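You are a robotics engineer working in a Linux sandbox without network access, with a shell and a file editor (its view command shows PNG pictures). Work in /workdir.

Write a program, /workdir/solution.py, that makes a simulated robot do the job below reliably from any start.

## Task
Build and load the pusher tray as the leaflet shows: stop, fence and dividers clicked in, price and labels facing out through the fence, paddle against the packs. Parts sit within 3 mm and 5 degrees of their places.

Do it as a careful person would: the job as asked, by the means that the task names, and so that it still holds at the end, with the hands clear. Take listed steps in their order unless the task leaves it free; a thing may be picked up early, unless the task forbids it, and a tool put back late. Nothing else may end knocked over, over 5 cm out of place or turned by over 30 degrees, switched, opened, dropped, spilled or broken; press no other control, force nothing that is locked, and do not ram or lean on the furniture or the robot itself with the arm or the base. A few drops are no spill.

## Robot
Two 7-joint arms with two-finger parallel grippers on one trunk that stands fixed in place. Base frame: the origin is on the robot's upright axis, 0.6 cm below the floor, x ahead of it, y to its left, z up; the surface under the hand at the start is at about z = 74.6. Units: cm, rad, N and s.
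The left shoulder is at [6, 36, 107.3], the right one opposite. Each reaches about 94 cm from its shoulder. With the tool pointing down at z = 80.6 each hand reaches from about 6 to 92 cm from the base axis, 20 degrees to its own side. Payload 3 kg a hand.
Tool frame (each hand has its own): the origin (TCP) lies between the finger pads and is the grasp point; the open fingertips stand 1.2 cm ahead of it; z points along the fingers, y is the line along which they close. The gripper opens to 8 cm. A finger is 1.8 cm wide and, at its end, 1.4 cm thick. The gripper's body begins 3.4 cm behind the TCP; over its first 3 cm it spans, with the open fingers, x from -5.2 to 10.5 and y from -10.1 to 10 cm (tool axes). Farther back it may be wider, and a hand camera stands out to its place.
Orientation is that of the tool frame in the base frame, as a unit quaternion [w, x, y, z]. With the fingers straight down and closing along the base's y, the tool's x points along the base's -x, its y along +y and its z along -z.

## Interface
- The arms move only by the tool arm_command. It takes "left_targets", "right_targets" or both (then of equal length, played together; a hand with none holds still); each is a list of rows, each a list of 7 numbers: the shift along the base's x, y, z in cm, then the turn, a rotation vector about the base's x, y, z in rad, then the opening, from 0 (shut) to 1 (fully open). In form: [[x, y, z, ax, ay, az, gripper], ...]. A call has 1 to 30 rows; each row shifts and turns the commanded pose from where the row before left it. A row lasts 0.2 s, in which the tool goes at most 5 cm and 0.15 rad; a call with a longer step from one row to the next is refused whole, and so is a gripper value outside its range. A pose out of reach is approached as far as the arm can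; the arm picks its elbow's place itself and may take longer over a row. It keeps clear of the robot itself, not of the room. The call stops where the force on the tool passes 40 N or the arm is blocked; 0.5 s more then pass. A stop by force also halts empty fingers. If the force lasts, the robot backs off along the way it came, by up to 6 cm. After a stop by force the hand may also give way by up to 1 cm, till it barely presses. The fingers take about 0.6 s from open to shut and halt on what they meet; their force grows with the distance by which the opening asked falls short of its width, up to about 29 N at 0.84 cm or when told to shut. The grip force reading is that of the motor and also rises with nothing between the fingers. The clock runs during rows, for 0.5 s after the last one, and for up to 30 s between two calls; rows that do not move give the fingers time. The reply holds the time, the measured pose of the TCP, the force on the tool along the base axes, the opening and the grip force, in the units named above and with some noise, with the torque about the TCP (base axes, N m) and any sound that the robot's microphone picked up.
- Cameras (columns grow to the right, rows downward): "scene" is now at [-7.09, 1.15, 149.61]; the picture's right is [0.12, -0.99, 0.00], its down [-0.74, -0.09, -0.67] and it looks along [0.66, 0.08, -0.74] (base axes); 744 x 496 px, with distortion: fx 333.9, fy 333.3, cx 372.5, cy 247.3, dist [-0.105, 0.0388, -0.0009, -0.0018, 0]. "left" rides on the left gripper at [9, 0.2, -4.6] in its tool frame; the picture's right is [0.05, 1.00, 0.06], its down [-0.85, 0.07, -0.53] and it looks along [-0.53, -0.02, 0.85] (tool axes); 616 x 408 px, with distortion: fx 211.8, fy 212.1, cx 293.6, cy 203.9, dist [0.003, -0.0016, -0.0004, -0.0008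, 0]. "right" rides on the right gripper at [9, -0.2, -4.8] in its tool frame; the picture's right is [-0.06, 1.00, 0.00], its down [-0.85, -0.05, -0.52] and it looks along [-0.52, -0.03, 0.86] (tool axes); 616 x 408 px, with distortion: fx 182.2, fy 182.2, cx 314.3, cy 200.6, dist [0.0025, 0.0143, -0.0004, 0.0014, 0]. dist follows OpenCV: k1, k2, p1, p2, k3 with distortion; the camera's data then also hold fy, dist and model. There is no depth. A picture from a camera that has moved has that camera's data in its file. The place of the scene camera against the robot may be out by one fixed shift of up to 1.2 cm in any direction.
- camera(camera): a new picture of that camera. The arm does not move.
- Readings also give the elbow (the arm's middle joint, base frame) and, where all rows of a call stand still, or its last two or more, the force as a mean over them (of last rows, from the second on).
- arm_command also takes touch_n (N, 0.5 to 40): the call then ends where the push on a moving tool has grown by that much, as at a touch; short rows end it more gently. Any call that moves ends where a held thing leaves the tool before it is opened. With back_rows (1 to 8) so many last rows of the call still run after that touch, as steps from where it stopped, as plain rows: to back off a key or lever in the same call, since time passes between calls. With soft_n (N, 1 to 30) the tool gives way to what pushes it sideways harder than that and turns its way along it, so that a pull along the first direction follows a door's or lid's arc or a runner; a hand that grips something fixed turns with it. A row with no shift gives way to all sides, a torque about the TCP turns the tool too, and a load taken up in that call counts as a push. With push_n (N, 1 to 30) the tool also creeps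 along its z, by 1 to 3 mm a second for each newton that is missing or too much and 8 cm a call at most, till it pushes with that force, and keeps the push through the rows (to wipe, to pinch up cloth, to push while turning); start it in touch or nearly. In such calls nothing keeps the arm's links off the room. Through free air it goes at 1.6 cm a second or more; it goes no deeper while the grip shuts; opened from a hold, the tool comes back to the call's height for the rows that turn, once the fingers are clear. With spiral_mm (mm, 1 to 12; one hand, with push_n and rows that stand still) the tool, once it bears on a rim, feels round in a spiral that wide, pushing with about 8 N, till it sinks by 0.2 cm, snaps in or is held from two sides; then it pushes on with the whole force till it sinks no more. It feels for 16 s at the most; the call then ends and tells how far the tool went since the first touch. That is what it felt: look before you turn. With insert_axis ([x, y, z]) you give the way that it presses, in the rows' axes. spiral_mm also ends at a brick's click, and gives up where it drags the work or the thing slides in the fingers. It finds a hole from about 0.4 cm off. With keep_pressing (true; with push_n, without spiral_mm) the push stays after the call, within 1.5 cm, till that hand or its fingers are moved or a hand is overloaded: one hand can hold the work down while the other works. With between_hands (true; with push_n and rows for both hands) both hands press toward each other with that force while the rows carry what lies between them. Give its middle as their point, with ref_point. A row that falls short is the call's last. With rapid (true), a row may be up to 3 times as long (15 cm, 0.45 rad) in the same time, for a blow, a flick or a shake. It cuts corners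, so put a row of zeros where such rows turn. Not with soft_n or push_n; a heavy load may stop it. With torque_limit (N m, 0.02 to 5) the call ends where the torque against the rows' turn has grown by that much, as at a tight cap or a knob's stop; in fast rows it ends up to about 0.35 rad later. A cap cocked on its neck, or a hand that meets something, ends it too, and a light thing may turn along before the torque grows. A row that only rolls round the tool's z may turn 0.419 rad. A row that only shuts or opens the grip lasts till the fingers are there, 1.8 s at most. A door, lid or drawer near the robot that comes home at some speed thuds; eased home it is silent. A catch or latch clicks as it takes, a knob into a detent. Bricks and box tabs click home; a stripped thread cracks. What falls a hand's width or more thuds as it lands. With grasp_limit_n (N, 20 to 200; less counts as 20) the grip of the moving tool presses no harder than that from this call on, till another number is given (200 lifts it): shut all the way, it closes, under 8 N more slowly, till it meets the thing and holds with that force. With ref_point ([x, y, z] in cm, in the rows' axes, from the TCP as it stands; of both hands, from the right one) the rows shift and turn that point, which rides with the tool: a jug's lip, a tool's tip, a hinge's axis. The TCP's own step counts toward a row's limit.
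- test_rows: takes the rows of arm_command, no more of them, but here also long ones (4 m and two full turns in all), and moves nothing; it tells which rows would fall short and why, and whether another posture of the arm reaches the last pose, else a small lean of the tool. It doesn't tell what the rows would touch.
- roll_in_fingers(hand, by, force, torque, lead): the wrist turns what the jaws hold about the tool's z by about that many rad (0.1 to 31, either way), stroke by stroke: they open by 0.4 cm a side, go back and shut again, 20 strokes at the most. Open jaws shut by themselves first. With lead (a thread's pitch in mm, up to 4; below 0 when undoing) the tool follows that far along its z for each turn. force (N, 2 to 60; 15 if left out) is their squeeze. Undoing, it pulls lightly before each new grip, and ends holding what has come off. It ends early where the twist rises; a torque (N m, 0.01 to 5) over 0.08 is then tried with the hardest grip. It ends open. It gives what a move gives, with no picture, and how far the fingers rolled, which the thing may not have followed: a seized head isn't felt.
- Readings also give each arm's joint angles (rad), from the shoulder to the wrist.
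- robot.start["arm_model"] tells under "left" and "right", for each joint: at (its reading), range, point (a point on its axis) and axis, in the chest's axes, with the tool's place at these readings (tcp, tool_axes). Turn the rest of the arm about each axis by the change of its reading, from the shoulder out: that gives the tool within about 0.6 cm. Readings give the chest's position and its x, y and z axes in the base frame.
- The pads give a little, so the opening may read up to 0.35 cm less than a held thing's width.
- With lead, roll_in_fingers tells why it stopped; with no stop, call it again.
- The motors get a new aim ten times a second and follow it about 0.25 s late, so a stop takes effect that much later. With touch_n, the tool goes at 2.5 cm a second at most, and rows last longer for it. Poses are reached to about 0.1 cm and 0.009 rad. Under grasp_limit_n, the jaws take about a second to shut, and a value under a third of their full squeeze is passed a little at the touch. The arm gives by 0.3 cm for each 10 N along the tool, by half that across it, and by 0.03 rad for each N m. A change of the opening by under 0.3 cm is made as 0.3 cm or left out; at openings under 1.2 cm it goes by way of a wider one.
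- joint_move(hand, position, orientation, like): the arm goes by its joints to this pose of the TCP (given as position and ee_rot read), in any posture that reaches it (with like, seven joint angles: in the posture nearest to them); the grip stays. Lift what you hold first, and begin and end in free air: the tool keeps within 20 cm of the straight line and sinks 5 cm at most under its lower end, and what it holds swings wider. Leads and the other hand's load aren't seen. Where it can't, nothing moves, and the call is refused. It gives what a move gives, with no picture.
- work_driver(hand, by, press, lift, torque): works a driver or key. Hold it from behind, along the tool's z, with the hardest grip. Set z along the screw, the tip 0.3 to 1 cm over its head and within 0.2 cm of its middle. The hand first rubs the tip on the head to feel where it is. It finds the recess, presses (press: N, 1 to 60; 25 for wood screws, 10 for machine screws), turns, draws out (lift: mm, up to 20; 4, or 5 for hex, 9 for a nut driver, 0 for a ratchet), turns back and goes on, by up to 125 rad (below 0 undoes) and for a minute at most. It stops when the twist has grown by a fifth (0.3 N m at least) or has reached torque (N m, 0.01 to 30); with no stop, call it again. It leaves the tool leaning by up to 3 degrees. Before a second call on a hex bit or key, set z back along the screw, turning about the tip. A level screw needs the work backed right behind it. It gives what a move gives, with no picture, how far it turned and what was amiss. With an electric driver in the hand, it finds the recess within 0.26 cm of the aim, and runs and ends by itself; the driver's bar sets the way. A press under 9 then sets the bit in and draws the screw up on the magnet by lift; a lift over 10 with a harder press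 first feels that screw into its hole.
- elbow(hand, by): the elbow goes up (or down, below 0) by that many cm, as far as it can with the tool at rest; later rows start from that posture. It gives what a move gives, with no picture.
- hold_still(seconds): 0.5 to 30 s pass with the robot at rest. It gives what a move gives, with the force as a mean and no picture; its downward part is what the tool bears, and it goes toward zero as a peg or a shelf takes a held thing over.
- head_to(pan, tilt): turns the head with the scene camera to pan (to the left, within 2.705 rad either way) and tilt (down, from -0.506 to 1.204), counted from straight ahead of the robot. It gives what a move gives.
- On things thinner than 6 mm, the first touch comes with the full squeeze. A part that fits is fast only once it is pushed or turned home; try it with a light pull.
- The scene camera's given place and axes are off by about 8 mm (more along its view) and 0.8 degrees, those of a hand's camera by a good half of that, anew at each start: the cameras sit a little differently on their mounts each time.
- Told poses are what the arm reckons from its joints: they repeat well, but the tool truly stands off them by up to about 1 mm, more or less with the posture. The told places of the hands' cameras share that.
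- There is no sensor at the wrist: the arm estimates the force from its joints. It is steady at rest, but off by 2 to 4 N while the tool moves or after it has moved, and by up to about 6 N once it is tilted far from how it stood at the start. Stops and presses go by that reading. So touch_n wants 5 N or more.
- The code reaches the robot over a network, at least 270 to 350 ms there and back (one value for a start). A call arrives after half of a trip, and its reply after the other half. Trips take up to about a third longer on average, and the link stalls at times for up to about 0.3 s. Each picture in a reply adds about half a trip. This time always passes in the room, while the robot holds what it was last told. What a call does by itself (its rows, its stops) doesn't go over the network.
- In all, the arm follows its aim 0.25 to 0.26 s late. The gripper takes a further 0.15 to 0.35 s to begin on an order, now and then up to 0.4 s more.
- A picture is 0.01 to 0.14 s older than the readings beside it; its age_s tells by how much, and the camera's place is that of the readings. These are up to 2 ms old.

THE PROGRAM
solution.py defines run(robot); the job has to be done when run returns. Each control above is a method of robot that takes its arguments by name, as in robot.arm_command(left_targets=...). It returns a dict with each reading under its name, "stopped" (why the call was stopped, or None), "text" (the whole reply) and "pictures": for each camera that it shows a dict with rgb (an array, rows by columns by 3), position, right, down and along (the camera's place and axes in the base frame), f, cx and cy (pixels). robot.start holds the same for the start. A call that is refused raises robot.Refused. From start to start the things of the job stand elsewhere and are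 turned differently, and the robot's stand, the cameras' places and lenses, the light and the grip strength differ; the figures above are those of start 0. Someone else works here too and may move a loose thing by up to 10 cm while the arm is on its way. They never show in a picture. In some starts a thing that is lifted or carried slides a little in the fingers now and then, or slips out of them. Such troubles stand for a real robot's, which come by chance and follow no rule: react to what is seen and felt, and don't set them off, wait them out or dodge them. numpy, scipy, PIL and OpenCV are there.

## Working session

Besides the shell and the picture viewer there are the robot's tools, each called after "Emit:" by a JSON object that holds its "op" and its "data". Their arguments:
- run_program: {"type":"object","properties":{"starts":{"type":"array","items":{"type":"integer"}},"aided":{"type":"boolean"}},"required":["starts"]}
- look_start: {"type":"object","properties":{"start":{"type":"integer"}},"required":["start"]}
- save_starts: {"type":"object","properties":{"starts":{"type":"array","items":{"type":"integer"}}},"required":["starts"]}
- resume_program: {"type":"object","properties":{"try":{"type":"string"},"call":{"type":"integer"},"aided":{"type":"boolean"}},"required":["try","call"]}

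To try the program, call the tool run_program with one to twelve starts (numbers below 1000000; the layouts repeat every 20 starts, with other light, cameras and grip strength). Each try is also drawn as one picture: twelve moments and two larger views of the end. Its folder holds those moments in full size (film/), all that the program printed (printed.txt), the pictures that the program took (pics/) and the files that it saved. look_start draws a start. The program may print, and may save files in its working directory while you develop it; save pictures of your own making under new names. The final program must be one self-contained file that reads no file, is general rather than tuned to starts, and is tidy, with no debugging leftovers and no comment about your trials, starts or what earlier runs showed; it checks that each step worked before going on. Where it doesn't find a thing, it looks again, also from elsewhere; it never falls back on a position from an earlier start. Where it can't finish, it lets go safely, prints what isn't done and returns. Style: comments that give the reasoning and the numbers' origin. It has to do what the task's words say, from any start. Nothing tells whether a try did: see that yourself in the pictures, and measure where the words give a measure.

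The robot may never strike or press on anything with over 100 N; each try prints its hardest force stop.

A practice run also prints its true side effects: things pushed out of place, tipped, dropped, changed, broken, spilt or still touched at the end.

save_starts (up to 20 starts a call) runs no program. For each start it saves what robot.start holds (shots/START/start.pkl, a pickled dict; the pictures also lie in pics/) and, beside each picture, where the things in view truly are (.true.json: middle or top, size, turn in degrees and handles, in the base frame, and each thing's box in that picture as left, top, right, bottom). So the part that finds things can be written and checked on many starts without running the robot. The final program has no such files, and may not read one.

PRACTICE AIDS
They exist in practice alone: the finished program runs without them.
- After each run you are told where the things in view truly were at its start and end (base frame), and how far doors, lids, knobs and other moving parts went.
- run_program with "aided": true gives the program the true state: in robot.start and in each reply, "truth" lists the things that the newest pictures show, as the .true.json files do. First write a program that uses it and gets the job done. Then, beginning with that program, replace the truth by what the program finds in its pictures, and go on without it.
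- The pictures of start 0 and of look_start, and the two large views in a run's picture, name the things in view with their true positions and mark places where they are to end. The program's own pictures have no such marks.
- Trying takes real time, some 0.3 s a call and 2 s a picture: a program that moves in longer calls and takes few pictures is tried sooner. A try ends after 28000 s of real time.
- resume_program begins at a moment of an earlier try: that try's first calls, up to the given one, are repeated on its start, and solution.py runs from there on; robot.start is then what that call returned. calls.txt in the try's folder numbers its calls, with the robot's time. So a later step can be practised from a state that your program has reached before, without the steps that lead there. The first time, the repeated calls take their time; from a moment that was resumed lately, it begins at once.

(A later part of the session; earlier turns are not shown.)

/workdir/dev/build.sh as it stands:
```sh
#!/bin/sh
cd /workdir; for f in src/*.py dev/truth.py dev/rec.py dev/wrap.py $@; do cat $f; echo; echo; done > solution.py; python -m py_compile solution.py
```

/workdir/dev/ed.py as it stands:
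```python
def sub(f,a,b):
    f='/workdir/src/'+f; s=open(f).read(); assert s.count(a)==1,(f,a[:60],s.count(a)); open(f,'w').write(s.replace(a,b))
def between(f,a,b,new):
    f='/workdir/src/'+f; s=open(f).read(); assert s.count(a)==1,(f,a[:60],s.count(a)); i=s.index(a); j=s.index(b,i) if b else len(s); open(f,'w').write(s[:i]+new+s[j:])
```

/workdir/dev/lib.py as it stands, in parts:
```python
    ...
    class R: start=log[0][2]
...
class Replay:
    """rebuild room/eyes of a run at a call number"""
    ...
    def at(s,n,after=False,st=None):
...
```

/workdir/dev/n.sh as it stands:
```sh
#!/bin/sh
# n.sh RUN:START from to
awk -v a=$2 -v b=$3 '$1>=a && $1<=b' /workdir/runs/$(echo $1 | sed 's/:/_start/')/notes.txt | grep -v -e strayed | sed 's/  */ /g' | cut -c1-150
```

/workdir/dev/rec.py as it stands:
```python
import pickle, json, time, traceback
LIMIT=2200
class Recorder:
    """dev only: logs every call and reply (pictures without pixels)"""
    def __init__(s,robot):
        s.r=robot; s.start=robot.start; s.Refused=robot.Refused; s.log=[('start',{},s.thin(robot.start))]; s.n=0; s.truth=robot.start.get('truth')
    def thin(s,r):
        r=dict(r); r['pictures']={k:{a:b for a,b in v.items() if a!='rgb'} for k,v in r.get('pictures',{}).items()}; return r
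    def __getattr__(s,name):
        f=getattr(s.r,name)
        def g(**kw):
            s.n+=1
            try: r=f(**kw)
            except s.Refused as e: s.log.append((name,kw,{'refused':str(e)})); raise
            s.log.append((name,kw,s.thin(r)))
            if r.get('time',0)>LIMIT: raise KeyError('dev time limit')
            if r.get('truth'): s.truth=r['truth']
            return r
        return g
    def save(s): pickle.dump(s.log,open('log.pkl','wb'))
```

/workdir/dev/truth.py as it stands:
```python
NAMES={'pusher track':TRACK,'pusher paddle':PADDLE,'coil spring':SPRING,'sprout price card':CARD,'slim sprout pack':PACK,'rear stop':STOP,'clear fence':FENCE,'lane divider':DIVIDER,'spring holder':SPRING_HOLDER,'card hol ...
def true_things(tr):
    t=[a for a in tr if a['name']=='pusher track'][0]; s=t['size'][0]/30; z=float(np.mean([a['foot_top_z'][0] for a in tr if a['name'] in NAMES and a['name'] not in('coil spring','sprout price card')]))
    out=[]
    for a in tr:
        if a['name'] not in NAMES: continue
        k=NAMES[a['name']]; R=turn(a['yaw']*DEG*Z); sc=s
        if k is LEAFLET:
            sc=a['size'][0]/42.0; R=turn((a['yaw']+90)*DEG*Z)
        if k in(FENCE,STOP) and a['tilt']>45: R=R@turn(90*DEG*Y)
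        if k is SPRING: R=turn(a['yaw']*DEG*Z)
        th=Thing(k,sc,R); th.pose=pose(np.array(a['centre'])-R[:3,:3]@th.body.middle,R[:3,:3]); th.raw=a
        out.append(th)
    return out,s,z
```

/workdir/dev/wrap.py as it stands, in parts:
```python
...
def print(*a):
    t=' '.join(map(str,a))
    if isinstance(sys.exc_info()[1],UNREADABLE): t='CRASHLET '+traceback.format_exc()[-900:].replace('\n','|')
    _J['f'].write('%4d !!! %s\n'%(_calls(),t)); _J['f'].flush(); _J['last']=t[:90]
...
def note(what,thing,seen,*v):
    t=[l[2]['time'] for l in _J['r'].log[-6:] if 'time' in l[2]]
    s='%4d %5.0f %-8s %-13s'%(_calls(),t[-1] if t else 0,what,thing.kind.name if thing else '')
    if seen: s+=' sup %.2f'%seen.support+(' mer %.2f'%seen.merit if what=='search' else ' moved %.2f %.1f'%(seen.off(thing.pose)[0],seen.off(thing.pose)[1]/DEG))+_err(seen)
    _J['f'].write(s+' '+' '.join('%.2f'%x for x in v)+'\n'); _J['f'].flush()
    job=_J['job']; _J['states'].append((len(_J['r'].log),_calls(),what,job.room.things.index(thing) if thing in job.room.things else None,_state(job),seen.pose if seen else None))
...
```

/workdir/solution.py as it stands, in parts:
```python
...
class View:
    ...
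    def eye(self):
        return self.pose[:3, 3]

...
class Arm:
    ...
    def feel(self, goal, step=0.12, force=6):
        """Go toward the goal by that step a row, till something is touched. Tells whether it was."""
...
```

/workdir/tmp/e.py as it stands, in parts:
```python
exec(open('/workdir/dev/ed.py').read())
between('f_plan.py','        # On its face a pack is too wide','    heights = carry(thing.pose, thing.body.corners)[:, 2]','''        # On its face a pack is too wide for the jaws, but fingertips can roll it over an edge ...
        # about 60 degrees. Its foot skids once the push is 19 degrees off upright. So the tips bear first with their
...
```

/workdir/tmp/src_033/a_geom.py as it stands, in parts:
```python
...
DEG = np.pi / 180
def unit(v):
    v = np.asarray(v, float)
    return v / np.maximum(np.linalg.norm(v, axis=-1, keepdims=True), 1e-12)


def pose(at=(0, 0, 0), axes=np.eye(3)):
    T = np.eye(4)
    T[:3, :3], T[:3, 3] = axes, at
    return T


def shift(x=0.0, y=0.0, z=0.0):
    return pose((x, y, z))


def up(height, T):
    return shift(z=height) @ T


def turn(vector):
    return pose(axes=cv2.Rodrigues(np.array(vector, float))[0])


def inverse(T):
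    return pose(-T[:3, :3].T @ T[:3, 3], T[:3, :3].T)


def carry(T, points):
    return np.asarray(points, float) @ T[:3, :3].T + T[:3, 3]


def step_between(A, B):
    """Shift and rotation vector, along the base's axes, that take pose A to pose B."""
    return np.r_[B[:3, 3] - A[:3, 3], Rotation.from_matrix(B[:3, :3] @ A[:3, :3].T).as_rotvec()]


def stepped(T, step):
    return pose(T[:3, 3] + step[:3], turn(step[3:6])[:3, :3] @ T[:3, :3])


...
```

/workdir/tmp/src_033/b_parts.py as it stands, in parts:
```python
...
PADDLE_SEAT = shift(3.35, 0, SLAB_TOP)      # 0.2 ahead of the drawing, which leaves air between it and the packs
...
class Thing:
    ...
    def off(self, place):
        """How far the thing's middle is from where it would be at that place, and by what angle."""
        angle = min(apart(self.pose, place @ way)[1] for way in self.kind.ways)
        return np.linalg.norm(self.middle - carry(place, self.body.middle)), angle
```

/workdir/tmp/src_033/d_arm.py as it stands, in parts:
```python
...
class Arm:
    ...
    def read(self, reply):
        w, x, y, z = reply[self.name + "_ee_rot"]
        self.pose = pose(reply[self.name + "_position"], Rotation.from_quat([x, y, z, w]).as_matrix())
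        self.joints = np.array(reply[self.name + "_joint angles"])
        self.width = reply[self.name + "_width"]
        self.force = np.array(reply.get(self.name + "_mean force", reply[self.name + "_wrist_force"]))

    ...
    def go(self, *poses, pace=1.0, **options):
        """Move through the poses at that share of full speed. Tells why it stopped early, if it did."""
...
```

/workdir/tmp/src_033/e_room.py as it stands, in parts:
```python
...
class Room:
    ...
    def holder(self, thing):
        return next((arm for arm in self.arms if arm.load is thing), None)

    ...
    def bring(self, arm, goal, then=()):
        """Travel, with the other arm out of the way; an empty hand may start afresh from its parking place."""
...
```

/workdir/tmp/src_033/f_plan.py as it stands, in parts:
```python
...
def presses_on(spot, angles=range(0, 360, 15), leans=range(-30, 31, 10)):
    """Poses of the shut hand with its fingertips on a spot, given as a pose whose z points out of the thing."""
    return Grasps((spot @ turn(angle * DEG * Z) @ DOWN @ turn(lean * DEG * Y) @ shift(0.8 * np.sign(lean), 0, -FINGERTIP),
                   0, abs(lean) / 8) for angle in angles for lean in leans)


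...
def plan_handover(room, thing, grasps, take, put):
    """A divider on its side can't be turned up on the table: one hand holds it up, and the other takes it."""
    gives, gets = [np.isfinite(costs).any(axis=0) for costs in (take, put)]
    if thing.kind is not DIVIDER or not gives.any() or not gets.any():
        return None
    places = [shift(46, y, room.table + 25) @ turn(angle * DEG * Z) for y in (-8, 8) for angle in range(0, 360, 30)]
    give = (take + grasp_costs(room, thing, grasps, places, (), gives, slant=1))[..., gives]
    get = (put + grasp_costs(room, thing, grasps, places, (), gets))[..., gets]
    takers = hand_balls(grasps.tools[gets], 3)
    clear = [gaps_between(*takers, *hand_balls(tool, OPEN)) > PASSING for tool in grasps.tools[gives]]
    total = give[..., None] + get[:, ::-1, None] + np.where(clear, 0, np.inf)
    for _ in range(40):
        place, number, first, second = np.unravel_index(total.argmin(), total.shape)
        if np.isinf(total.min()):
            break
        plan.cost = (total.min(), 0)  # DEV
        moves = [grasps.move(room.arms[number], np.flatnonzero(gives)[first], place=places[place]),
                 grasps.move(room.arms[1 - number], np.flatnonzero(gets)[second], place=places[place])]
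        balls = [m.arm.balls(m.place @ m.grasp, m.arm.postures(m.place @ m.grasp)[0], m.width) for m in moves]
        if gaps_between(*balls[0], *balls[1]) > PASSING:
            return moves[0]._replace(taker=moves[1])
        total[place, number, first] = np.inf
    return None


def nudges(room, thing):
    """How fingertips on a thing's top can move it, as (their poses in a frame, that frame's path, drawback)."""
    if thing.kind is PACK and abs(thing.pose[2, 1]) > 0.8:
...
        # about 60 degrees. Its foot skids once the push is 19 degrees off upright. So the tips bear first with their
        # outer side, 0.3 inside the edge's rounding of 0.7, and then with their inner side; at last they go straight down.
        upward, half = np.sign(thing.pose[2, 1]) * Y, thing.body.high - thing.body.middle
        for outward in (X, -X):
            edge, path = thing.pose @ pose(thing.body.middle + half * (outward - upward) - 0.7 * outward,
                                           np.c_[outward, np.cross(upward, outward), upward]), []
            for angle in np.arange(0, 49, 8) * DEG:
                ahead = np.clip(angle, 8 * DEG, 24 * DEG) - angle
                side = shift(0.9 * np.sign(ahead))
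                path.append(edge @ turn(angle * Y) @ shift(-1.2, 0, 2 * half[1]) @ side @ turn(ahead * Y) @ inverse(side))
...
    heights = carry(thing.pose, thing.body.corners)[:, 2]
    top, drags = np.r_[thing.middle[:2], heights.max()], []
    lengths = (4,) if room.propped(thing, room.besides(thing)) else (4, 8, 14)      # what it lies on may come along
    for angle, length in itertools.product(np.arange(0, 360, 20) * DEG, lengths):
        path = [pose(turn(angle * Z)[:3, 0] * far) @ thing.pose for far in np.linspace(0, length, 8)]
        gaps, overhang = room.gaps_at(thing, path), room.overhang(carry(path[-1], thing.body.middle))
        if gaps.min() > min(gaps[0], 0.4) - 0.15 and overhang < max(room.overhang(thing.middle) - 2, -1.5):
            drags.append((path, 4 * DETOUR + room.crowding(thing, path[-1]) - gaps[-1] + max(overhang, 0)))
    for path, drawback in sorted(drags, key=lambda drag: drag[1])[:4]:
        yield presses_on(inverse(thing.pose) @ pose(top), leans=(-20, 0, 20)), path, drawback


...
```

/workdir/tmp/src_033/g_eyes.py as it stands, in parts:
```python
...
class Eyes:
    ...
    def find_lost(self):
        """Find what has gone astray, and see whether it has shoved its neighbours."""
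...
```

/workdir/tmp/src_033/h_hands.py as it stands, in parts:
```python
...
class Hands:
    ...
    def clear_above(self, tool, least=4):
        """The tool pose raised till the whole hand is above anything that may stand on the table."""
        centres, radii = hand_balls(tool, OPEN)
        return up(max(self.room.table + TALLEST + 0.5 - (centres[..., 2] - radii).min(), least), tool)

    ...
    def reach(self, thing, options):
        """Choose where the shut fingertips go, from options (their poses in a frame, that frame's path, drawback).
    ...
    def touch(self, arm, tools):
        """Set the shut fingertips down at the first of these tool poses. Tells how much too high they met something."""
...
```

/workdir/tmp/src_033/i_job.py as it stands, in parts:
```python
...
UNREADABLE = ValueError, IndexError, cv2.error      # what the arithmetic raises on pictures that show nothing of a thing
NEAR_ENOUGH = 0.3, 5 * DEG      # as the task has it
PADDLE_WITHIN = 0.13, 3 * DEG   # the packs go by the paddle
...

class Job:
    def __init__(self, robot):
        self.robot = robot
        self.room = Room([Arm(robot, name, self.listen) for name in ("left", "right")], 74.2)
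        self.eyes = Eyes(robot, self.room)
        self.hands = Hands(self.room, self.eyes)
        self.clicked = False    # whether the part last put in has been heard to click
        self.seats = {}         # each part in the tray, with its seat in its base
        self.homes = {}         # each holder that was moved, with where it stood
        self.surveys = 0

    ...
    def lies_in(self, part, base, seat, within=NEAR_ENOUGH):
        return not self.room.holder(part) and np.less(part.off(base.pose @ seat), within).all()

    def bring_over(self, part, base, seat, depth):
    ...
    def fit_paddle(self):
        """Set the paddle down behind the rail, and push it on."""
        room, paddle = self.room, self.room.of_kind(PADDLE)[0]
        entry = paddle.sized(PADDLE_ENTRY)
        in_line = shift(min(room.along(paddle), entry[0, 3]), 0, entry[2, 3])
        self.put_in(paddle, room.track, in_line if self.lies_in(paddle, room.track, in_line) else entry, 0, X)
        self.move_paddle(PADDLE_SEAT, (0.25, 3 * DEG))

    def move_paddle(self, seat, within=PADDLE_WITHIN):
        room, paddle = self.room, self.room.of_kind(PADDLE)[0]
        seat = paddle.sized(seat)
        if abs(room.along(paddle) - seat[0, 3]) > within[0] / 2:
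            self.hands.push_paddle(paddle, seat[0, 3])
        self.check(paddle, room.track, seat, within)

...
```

```bash
cd /workdir && python - <<'E'
exec(open('dev/ed.py').read())
sub('f_plan.py',"for _ in range(40):\n        place, number","for _ in range(600):\n        place, number")
E
cat > tmp/t41.py <<'E'
exec(open('/workdir/dev/lib.py').read())
r=Replay(sys.argv[1])
ns=[x for x in r.states if x[2]=='nudged']
for x in ns:
    n=x[1]; R=r.at(n,False,x); th=R.things[x[3]]
    def tru(rng):
        for k in rng:
            c=[a for a in r.calls[k][2].get('truth') or [] if r.calls[k][0]=='camera' and 'pack' in a['name'] and np.linalg.norm(th.middle-a['centre'])<16 and a['tilt']>20]
            if c: return c[0]
    a,b=tru(range(n,0,-1)),tru(range(n+1,len(r.calls)))
    h='left' if 'left_targets' in r.calls[n][1] else 'right'
    p0,p1=[np.array(r.calls[k][2][h+'_position']) for k in(n-1,n)]
    u=unit((p1-p0)*[1,1,0]); v=np.cross(Z,u); M=np.array([u,v,Z])
    print(n,h,'face up' if th.pose[2,1]<0 else 'face down','tcp0',M@(p0-a['centre']),'tcp1',M@(p1-a['centre']),'pack',M@(np.array(b['centre'])-a['centre']),a['yaw'],b['yaw'],b['tilt'],'est',M@(th.middle-a['centre']),'top',M@th.pose[:3,2],r.calls[n][2]['stopped'])
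E
OMP_NUM_THREADS=1 python tmp/t41.py 033:7; OMP_NUM_THREADS=1 python tmp/t41.py 033:3; ls runs | tail -22 | paste -sd' '
```

```text
554 right face down tcp0 [ 0.06 -0.16  3.61] tcp1 [14.05 -0.16  3.6 ] pack [14.05  0.09  0.  ] -98.0 -98.0 90 est [ 0.08 -0.14 -0.11] top [ 0.97  0.22 -0.  ] None
574 left face down tcp0 [ 2.45 -0.13  3.68] tcp1 [ 6.95 -0.13  0.66] pack [-1.99 -0.19  0.  ] -98.0 -93.0 90 est [-0.15 -0.13 -0.11] top [ 0. -1. -0.] None
594 left face down tcp0 [ 2.39 -0.1   3.73] tcp1 [ 6.45 -0.1   3.39] pack [0.2  0.01 0.  ] -93.0 -92.0 90 est [-0.28 -0.11 -0.09] top [-0.01 -1.   -0.  ] stopped in row 22 (left hand): the force on the tool passed its limit at 40 N (the readings are from after the stop); the commanded pose is now the measured one
613 left face down tcp0 [-1.26 -2.21  3.73] tcp1 [-1.24 -2.21  3.74] pack [-0.04 -0.09  0.  ] -92.0 -92.0 90 est [ 0.01  0.2  -0.09] top [-0.88  0.48  0.  ] stopped in row 2 (left hand): the force on the tool passed its limit at 40 N (the readings are from after the stop); the commanded pose is now the measured one
632 left face down tcp0 [ 2.43 -0.11  3.7 ] tcp1 [ 6.79 -0.11  0.68] pack [-1.6   0.09  0.  ] -92.0 -88.0 90 est [-0.27 -0.02 -0.09] top [-0.03 -1.   -0.  ] None
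653 right face down tcp0 [ 2.47 -0.12  3.74] tcp1 [ 6.24 -0.12  3.89] pack [ 3.2  -0.17  0.  ] -88.0 -90.0 90 est [-0.2  -0.08 -0.09] top [-0.02 -1.   -0.  ] stopped in row 25 (right hand): the force on the tool passed its limit at 46 N (the readings are from after the stop); the commanded pose is now the measured one
673 left face down tcp0 [ 2.56 -0.06  3.7 ] tcp1 [ 6.93 -0.06  0.68] pack [3.3  0.02 1.9 ] -90.0 0.0 93 est [-0.12 -0.07 -0.1 ] top [ 0. -1. -0.] None
685 left face up tcp0 [ 2.86 -0.1   3.86] tcp1 [ 7.48 -0.1   0.88] pack [ 3.57 -0.21  1.9 ] -59.0 30.0 93 est [ 0.1  -0.05 -0.02] top [-0.   -1.   -0.01] None
019_start6 019_start7 019_start8 020_start6 021_start6 022_start6 023_start6 024_start6 025_start6 026_start6 027_start6 028_start6 029_start6 030_start6 031_start6 032_start6 033_start10 033_start2 033_start3 033_start6 033_start7 033_start8
```

```bash
cd /workdir && sh dev/n.sh 033:10 535 650 | cut -c1-110 | grep -v "confirm track"| head -60; sh dev/n.sh 033:3 70 100 | cut -c1-110 | grep -v "confirm track"; sh dev/n.sh 033:10 280 292 | cut -c1-110
```

```text
 539 1159 confirm paddle sup 0.75 moved 0.04 0.4 err(0.02 0.15 -0.15|0 t0) 0.86 0.00
 546 1178 confirm paddle sup 0.71 moved 0.15 0.3 err(0.01 0.26 -0.14|0 t0) 0.82 0.00
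 546 1178 pushed paddle 2.50 2.13 1.50 1.60 -0.30
 549 1182 confirm paddle sup 0.67 moved 0.27 0.0 err(0.00 0.21 -0.14|0 t0) 0.79 0.00
 549 1182 pushed paddle 1.83 0.59 2.10 2.30 2.90
 552 1185 confirm paddle sup 0.69 moved 0.10 0.0 err(-0.05 0.22 -0.13|1 t0) 0.81 0.00
 552 1185 pushed paddle 0.59 -0.11 2.70 1.30 2.40
 557 1190 confirm paddle sup 0.75 moved 0.05 0.1 err(-0.03 0.20 -0.12|1 t0) 0.86 0.00
 557 1190 check paddle 1.00 0.13 0.01
 565 1204 confirm paddle sup 0.79 moved 0.05 0.0 err(-0.03 0.09 -0.13|1 t0) 0.89 0.00
 565 1204 check paddle 1.00 0.18 0.01
 565 !!! Trouble: the paddle is not in its seat
 566 1206 reach paddle 8.10
 571 1218 refused 62.73 9.26 88.13
 574 1223 confirm paddle sup 0.74 moved 0.07 0.1 err(-0.06 0.14 -0.13|0 t0) 0.85 0.00
 578 1232 confirm paddle sup 0.69 moved 0.06 0.1 err(-0.05 0.10 -0.13|0 t0) 0.81 0.00
 578 1232 pushed paddle -0.03 0.17 -1.30 0.20 1.70
 581 1235 confirm paddle sup 0.69 moved 0.07 0.1 err(-0.06 0.05 -0.13|1 t0) 0.81 0.00
 581 1235 pushed paddle 0.17 0.11 -0.50 0.90 2.50
 584 1238 confirm paddle sup 0.71 moved 0.08 0.1 err(0.07 -0.02 -0.14|1 t0) 0.82 0.00
 584 1238 pushed paddle 0.11 0.10 -0.80 0.00 2.10
 587 1240 confirm paddle sup 0.68 moved 0.05 0.0 err(0.06 0.01 -0.14|1 t0) 0.80 0.00
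 587 1240 pushed paddle 0.10 -0.03 -0.60 -0.40 2.60
 592 1246 confirm paddle sup 0.72 moved 0.13 0.1 err(0.00 0.14 -0.13|1 t0) 0.84 0.00
 592 1246 check paddle 1.00 0.17 0.01
 600 1261 confirm paddle sup 0.71 moved 0.04 0.1 err(0.05 0.08 -0.14|0 t0) 0.84 0.00
 600 1261 check paddle 1.00 0.14 0.01
 600 !!! Trouble: the paddle is not in its seat
 601 1264 reach paddle 1.12
 608 1278 confirm paddle sup 0.70 moved 0.02 0.2 err(-0.00 0.15 -0.13|1 t0) 0.83 0.00
 612 1288 confirm paddle sup 0.59 moved 0.38 0.2 err(-0.19 0.15 -0.12|1 t0) 0.73 0.00
 612 1288 pushed paddle -0.03 -0.17 1.10 2.10 0.80
 617 1294 confirm paddle sup 0.70 moved 0.04 0.1 err(-0.10 0.19 -0.12|1 t0) 0.83 0.00
 617 1294 check paddle 1.00 0.14 0.01
 625 1309 confirm paddle sup 0.75 moved 0.07 0.4 err(-0.04 0.09 -0.11|0 t0) 0.86 0.00
 625 1309 check paddle 1.00 0.18 0.01
 625 !!! Trouble: the paddle is not in its seat
 626 1312 reach paddle 8.07
 631 1324 refused 62.74 9.26 88.15
 634 1328 confirm paddle sup 0.72 moved 0.09 0.0 err(-0.06 0.18 -0.12|0 t0) 0.84 0.00
 638 1338 confirm paddle sup 0.68 moved 0.02 0.1 err(-0.03 0.12 -0.12|1 t0) 0.80 0.00
 638 1338 pushed paddle -0.05 0.14 0.30 0.30 1.90
 641 1340 confirm paddle sup 0.68 moved 0.09 0.0 err(-0.03 0.10 -0.13|1 t0) 0.80 0.00
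 641 1340 pushed paddle 0.14 0.14 1.00 0.00 1.00
 644 1343 confirm paddle sup 0.69 moved 0.01 0.1 err(-0.04 0.12 -0.13|0 t0) 0.81 0.00
 644 1343 pushed paddle 0.14 -0.06 -0.30 -0.30 2.20
 649 1348 confirm paddle sup 0.71 moved 0.04 0.1 err(-0.08 0.15 -0.13|0 t0) 0.84 0.00
 649 1348 check paddle 1.00 0.12 0.02
 649 1348 STEP load_front_pack 273.42
 649 1348 plan pack 0.28 -1.00 1.00 0.00
 74 175 lower paddle 0.00 0.03 -0.01 -0.02 1.00
 77 179 reach paddle 3.30
 86 195 confirm paddle sup 0.69 moved 0.11 0.3 err(-0.10 0.12 0.11|0 t0) 0.83 0.00
 90 204 confirm paddle sup 0.09 moved 0.08 0.0 err(0.40 -2.19 0.10|0 t0) 0.40 0.00
 90 204 pushed paddle 2.50 6.59 1.30 -0.80 0.60
 93 !!! Trouble: the paddle does not slide along the rail
 285 609 confirm track sup 0.79 moved 0.06 0.1 err(-0.01 0.15 -0.04|0 t0) 0.87 0.00
 285 609 weigh stop sup 0.74 moved 0.05 1.6 err(-0.06 0.12 -0.12|2 t0) 0.74 0.71 2.00
 290 !!! Trouble: the left arm fell short
 290 621 plan stop 0.28 -1.00 1.00 0.00
```

```bash
cd /workdir && grep -n "def off" -A6 src/*.py; python - <<'E'
exec(open('dev/ed.py').read())
between('i_job.py',"NEAR_ENOUGH = ","\n\nclass Job",'''# How far a part may be off its seat: along the track, across it and in height; and by what angle.
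NEAR_ENOUGH = (0.3, 0.3, 0.3), 5 * DEG      # as the task has it
PADDLE_WITHIN = (0.14, 0.3, 0.3), 3 * DEG   # the packs go by the paddle
PACK_WITHIN = (0.2, 0.2, 0.3), 4 * DEG      # while they can still be taken out again
''')
sub('i_job.py',"""        return not self.room.holder(part) and np.less(part.off(base.pose @ seat), within).all()
""","""        off = carry(inverse(base.pose), part.middle) - carry(seat, part.body.middle)
        return not self.room.holder(part) and np.linalg.norm(off / within[0]) < 1 and part.off(base.pose @ seat)[1] < within[1]
""")
sub('i_job.py',"self.move_paddle(PADDLE_SEAT, (0.25, 3 * DEG))","self.move_paddle(PADDLE_SEAT, NEAR_ENOUGH)")
sub('i_job.py',"> within[0] / 2:","> within[0][0] / 2:")
sub('f_plan.py',"shift(-1.2, 0, 2 * half[1])","shift(-INSET, 0, 2 * half[1])")
E
sed -n 4,14p src/i_job.py; cat dev/mkres.py; cat tmp/res.py | tail -20 | cut -c1-200
```

```text
src/b_parts.py:178:    def off(self, place):
src/b_parts.py-179-        """How far the thing's middle is from where it would be at that place, and by what angle."""
src/b_parts.py-180-        angle = min(apart(self.pose, place @ way)[1] for way in self.kind.ways)
src/b_parts.py-181-        return np.linalg.norm(self.middle - carry(place, self.body.middle)), angle

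TRIES = 10
UNREADABLE = ValueError, IndexError, cv2.error      # what the arithmetic raises on pictures that show nothing of a thing
# How far a part may be off its seat: along the track, across it and in height; and by what angle.
NEAR_ENOUGH = (0.3, 0.3, 0.3), 5 * DEG      # as the task has it
PADDLE_WITHIN = (0.14, 0.3, 0.3), 3 * DEG   # the packs go by the paddle
PACK_WITHIN = (0.2, 0.2, 0.3), 4 * DEG      # while they can still be taken out again


class Job:
    def __init__(self, robot):
# mkres.py RUN:START call 'python body using job,room,hands,eyes' -> tmp/res.py (append to the dev build)
import sys,pickle,base64,zlib,glob
d=glob.glob('/workdir/runs/'+sys.argv[1].replace(':','_start'))[0]; n=int(sys.argv[2])
log=pickle.load(open(d+'/log.pkl','rb')); st=[x for x in pickle.load(open(d+'/states.pkl','rb')) if x[1]==n][-1]
tr=[a for l in log for a in (l[2].get('truth') or []) if a['name']=='pusher track']
last=[l[2] for l in [l for l in log if l[0]!='test_rows'][:n+1] if 'left_position' in l[2]][-1]
blob=base64.b64encode(zlib.compress(pickle.dumps((log[0][2],st,tr[:1],last))))
open('/workdir/tmp/res.py','w').write('''import base64,zlib
def _run(robot):
    s0,st,tr,last=pickle.loads(zlib.decompress(base64.b64decode(%r))); ix=st[3]; st=st[4]
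    if tr: _J['tr']=tr[0]
    for k,p in s0['pictures'].items(): p['rgb']=np.zeros((496,744,3) if k=='scene' else (408,616,3))
    robot.start=s0; job=Job(robot); room=R=job.room; eyes=job.eyes; hands=job.hands
    K={k.name:k for k in globals().copy().values() if isinstance(k,Kind)}
    R.things=[Thing(K[k],sc,p) for k,sc,p,b in st['things']]
    for t,x in zip(R.things,st['things']): t.base=None if x[3] is None else R.things[x[3]]
    R.table,R.footing,R.unseen=st['table'],st['footing'],st['unseen']
    for k,e in st['cams'].items(): eyes.cameras[k].error=e
    for a,(l,h,g,aim,o) in zip(R.arms,st['arms']):
        a.load=None if l is None else R.things[l]; a.hold=h; a.gripped=g; a.aim=aim; a.opening=o; a.read(last)
    job.seats={R.things[i]:v for i,v in st['seats'].items()}; thing=None if ix is None else R.things[ix]
    %s
'''%(blob,sys.argv[3].replace('\n','\n    ')))
print('resume at call',st[0]-1)
    job.seats={R.things[i]:v for i,v in st['seats'].items()}; thing=None if ix is None else R.things[ix]
    PLAN=((0,0),(4,0),(0,0),(4,0),(0,0),(4,0))
    def trial(edge,split):
        room.lost.append(thing)
        opts=[o for o in nudges(room,thing) if o[2]==edge]
        try: arm,tools=hands.reach(thing,opts)
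        except Trouble: room.lost.clear(); return
        hands.touch(arm,tools); P=[up(-0.3,stepped(arm.aim,step_between(tools[0],T))) for T in tools]
        for part in ([P[:3],P[3:5],P[5:7],P[7:]] if split else [P]):
            arm.go(*part,pace=.15); eyes.picture(); thing.support=0; note("t",thing,thing,arm.force[2])
        arm.go(arm.aim@shift(z=-3),pace=.2); arm.go(hands.clear_above(arm.aim),pace=.5); eyes.find_lost()
        print("done",edge,round(abs(thing.pose[2,1]),1))
        if abs(thing.pose[2,1])<.8:
            d=thing.pose[:3,1]*[1,1,0]; d*=np.sign(d@(home-thing.middle)); a=np.arctan2(d[1],d[0])
            T=pose(np.r_[(thing.middle-4.5*d)[:2],room.table+7])@turn(a*Z)
            arm,tools=hands.reach(thing,[(presses_on(turn(-20*DEG*Y),(0,180),(0,)),[up(.8,T),up(.8,T)@shift(7)],0)])
            arm.opening=0; room.bring(arm,up(5,tools[0])); arm.go(tools[0],pace=.3); arm.go(tools[1],pace=.8); arm.go(hands.clear_above(arm.aim)); room.lost.append(thing); eyes.find_lost()
    home=thing.middle
    for e,s in PLAN:
        if abs(thing.pose[2,1])>.8: trial(e,s)
```

```bash
cd /workdir && cat > tmp/body.py <<'E'
global INSET
def trial(last):
    room.lost.append(thing)
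    opts=[o for o in nudges(room,thing) if o[2]==0]
    try: arm,tools=hands.reach(thing,opts)
    except Trouble: room.lost.clear(); return
    face=thing.pose[2,1]>0
    hands.touch(arm,tools); s=arm.go(*[up(-0.3,stepped(arm.aim,step_between(tools[0],T))) for T in tools],pace=.15); note("nudged",thing,None,arm.force[2])
    arm.go(arm.aim@shift(z=-3),pace=.2); arm.go(hands.clear_above(arm.aim),pace=.5); eyes.find_lost()
    print("done",INSET,face,round(abs(thing.pose[2,1]),1),bool(s))
    if abs(thing.pose[2,1])<.8 and not last:
        d=thing.pose[:3,1]*[1,1,0]; d*=-1 if np.linalg.norm((thing.middle-6*d-home)[:2])<11 else 1; a=np.arctan2(d[1],d[0])
        T=pose(np.r_[(thing.middle-4.5*d)[:2],room.table+7])@turn(a*Z)
        arm,tools=hands.reach(thing,[(presses_on(turn(-20*DEG*Y),(0,180),(0,)),[up(.8,T),up(.8,T)@shift(7)],0)])
        arm.opening=0; room.bring(arm,up(5,tools[0])); arm.go(tools[0],pace=.3); arm.go(tools[1],pace=.8); arm.go(hands.clear_above(arm.aim)); room.lost.append(thing); eyes.find_lost()
home=thing.middle+[3,0,0]
L=(.95,.95,.95,.8,.8,.8)
for i,INSET in enumerate(L):
    if abs(thing.pose[2,1])>.8: trial(i==len(L)-1)
E
python dev/mkres.py 033:7 567 "$(cat tmp/body.py)" && sh dev/build.sh tmp/res.py
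```

```text
resume at call 595
```

Emit:
{"op": "resume_program", "data": {"try": "033_start7", "call": 595, "aided": true}}

```text
start 7: the program ran to its end; ended at 1784 s after 174 calls; force stops 2, the hardest at 40 N; side effects: none; picture: runs/034_start7/film.png
truly, at the start (base frame, cm): pusher track middle [48.0, -9.2, 74.1], turned -93.0 degrees; pusher paddle middle [51.7, -31.0, 76.8], turned 113.0 degrees; coil spring middle [40.5, -34.7, 75.2], turned 95.0 degrees; sprout price card middle [33.4, -34.8, 76.3], turned -68.0 degrees; slim sprout pack middle [55.5, 12.9, 78.0], turned 0.0 degrees; slim sprout pack middle [49.0, 22.0, 78.0], turned 23.0 degrees; slim sprout pack middle [57.9, 34.4, 78.0], turned -110.0 degrees; rear stop middle [32.6, 16.7, 74.0], turned -120.0 degrees; clear fence middle [60.3, -40.1, 73.7], turned 97.0 degrees; lane divider middle [28.0, -13.9, 75.9], turned -91.0 degrees; lane divider middle [32.4, -4.5, 75.9], turned -92.0 degrees; spring holder middle [40.5, -34.7, 74.0], turned -85.0 degrees; leaflet middle [71.5, -5.4, 85.5], turned -92.0 degrees; card holder middle [33.2, -34.8, 74.0], turned -68.0 degrees
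truly, at the end (base frame, cm): pusher track middle [48.0, -9.2, 74.1], turned -93.0 degrees; pusher paddle middle [47.6, -17.8, 78.1], turned -93.0 degrees; coil spring middle [47.6, -18.5, 77.1], turned 87.0 degrees; sprout price card middle [48.8, 5.0, 78.0], turned 177.0 degrees; slim sprout pack middle [48.8, 1.6, 80.0], turned 176.0 degrees; slim sprout pack middle [38.0, 28.7, 77.4], turned 7.0 degrees; slim sprout pack middle [57.9, 34.4, 78.0], turned -110.0 degrees; rear stop middle [47.3, -21.3, 75.5], turned -93.0 degrees; clear fence middle [48.8, 5.0, 76.0], turned -93.0 degrees; lane divider middle [42.5, -7.6, 76.6], turned -93.0 degrees; lane divider middle [53.6, -8.3, 76.6], turned -93.0 degrees
done 0.8 True 0.0 False
```

```bash
cd /workdir && grep -h '!!!\|nudged\|touch' runs/034_*/notes.txt | cut -c1-200 | sed 's/  */ /g'
```

```text
 5 1241 touch 0.02 -0.02 0.12
 6 1246 nudged pack 1.00
 17 !!! done 0.95 True 0.0 False
 39 1358 touch -0.01 0.11 0.13
 40 1363 nudged pack 0.40
 53 !!! done 0.95 True 1.0 True
 59 1428 touch -0.06 -0.03 0.13
 60 1434 nudged pack 3.00
 73 !!! done 0.95 True 0.0 False
 97 1563 touch 0.03 0.09 0.12
 98 1568 nudged pack 3.80
 111 !!! done 0.8 True 0.0 False
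 134 1692 touch -0.03 0.10 0.11
 135 1697 nudged pack 1.10
 148 !!! done 0.8 True 1.0 True
 154 1759 touch -0.01 0.05 0.10
 155 1764 nudged pack 3.60
 168 !!! done 0.8 True 0.0 False
```

```bash
cd /workdir && OMP_NUM_THREADS=1 python - <<'E'
exec(open('dev/ed.py').read())
import re
s=open('src/f_plan.py').read()
if 'INSET' in s: sub('f_plan.py',"shift(-INSET, 0, 2 * half[1])","shift(-0.9, 0, 2 * half[1])")
E
grep -n "def nudges" -A16 src/f_plan.py; grep -n "TEST\|INSET" src/*.py; ls dev
```

```text
170:def nudges(room, thing):
171-    """How fingertips on a thing's top can move it, as (their poses in a frame, that frame's path, drawback)."""
172-    if thing.kind is PACK and abs(thing.pose[2, 1]) > 0.8:
173-        # On its face a pack is too wide for the jaws, but fingertips can roll it over a long edge till it tips, at
174-        # about 60 degrees. Its foot skids once the push is 19 degrees off upright. So the tips bear first with their
175-        # outer side, 0.3 inside the edge's rounding of 0.7, and then with their inner side; at last they go straight down.
176-        upward, half = np.sign(thing.pose[2, 1]) * Y, thing.body.high - thing.body.middle
177-        for outward in (X, -X):
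178-            edge, path = thing.pose @ pose(thing.body.middle + half * (outward - upward) - 0.7 * outward,
179-                                           np.c_[outward, np.cross(upward, outward), upward]), []
180-            for angle in np.arange(0, 49, 8) * DEG:
181-                ahead = np.clip(angle, 8 * DEG, 24 * DEG) - angle
182-                side = shift(0.9 * np.sign(ahead))
183-                path.append(edge @ turn(angle * Y) @ shift(-0.9, 0, 2 * half[1]) @ side @ turn(ahead * Y) @ inverse(side))
184-            yield presses_on(np.eye(4), (0, 180), (0,)), path + [up(-far, path[-1]) for far in (0.7, 1.4, 2.1)], 0
185-    heights = carry(thing.pose, thing.body.corners)[:, 2]
186-    top, drags = np.r_[thing.middle[:2], heights.max()], []
base.py
build.sh
c.py
drop.py
e1.py
e2.py
e3.py
e4.py
e5.py
e6.py
ed.py
end.py
exp1.py
lib.py
m1.py
m2.py
m3.py
m4.py
mkres.py
mont.py
n.sh
near.py
rec.py
show.py
tr.sh
truth.py
vis0.py
wrap.py
```

```bash
cd /workdir && python - <<'E'
exec(open('dev/ed.py').read())
sub('f_plan.py',"outer side, 0.3 inside the edge's rounding of 0.7, and then","outer side, where the edge's rounding of 0.7 begins, and then")
E
head -30 src/a_geom.py; grep -n "DEV" src/*.py | wc -l; grep -n "note(" src/*.py | grep -v "# DEV"; awk 'length>125{print FILENAME": "FNR": "length}' src/*.py | wc -l
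```

```text
import collections
import copy
import itertools

import cv2
import numpy as np
from scipy.linalg import block_diag
from scipy.spatial import ConvexHull
from scipy.spatial.distance import cdist
from scipy.spatial.transform import Rotation

# ---------------------------------------------------------------------------------------------
# Geometry. Lengths are in cm, angles in rad; a pose is a 4 x 4 matrix.
# ---------------------------------------------------------------------------------------------

X, Y, Z = np.eye(3)
DEG = np.pi / 180


def unit(v):
    v = np.asarray(v, float)
    return v / np.maximum(np.linalg.norm(v, axis=-1, keepdims=True), 1e-12)


def pose(at=(0, 0, 0), axes=np.eye(3)):
    T = np.eye(4)
    T[:3, :3], T[:3, 3] = axes, at
    return T


23
9
```

```bash
cd /workdir && cat > dev/head.txt <<'E'
"""Builds and loads the pusher tray.

The parts are found by fitting models of their shapes and colours to the pictures of all three
cameras, whose small mounting errors are measured on the way. Each part is then picked up, turned
or passed to the other hand if need be, measured in the fingers against the track, and lowered into
its seat by feel. Fence, stop and dividers are pressed till they are heard to click; the other parts
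are checked by eye. A step that goes wrong starts over from what is then seen.
"""
E
cat > dev/final.sh <<'E'
#!/bin/sh
cd /workdir; python - <<'P'
import glob
parts=[''.join(l for l in open(f) if not l.rstrip().endswith('# DEV')).strip('\n') for f in sorted(glob.glob('src/*.py'))]
s=open('dev/head.txt').read()+'\n\n\n'.join(parts)+'\n'
assert 'DEV' not in s and 'note(' not in s and 'TEST' not in s
open('solution.py','w').write(s)
P
python -m py_compile solution.py; wc solution.py
E
sh dev/final.sh; grep -n "DEV" -B1 src/*.py | grep -E ":$" | head; cp -r src tmp/src_035
```

```text
  2354  15909 129153 solution.py
src/d_arm.py-204-            except self.robot.Refused:
src/g_eyes.py-253-                    if agreement(thing, [view], others) < 0.25:
```

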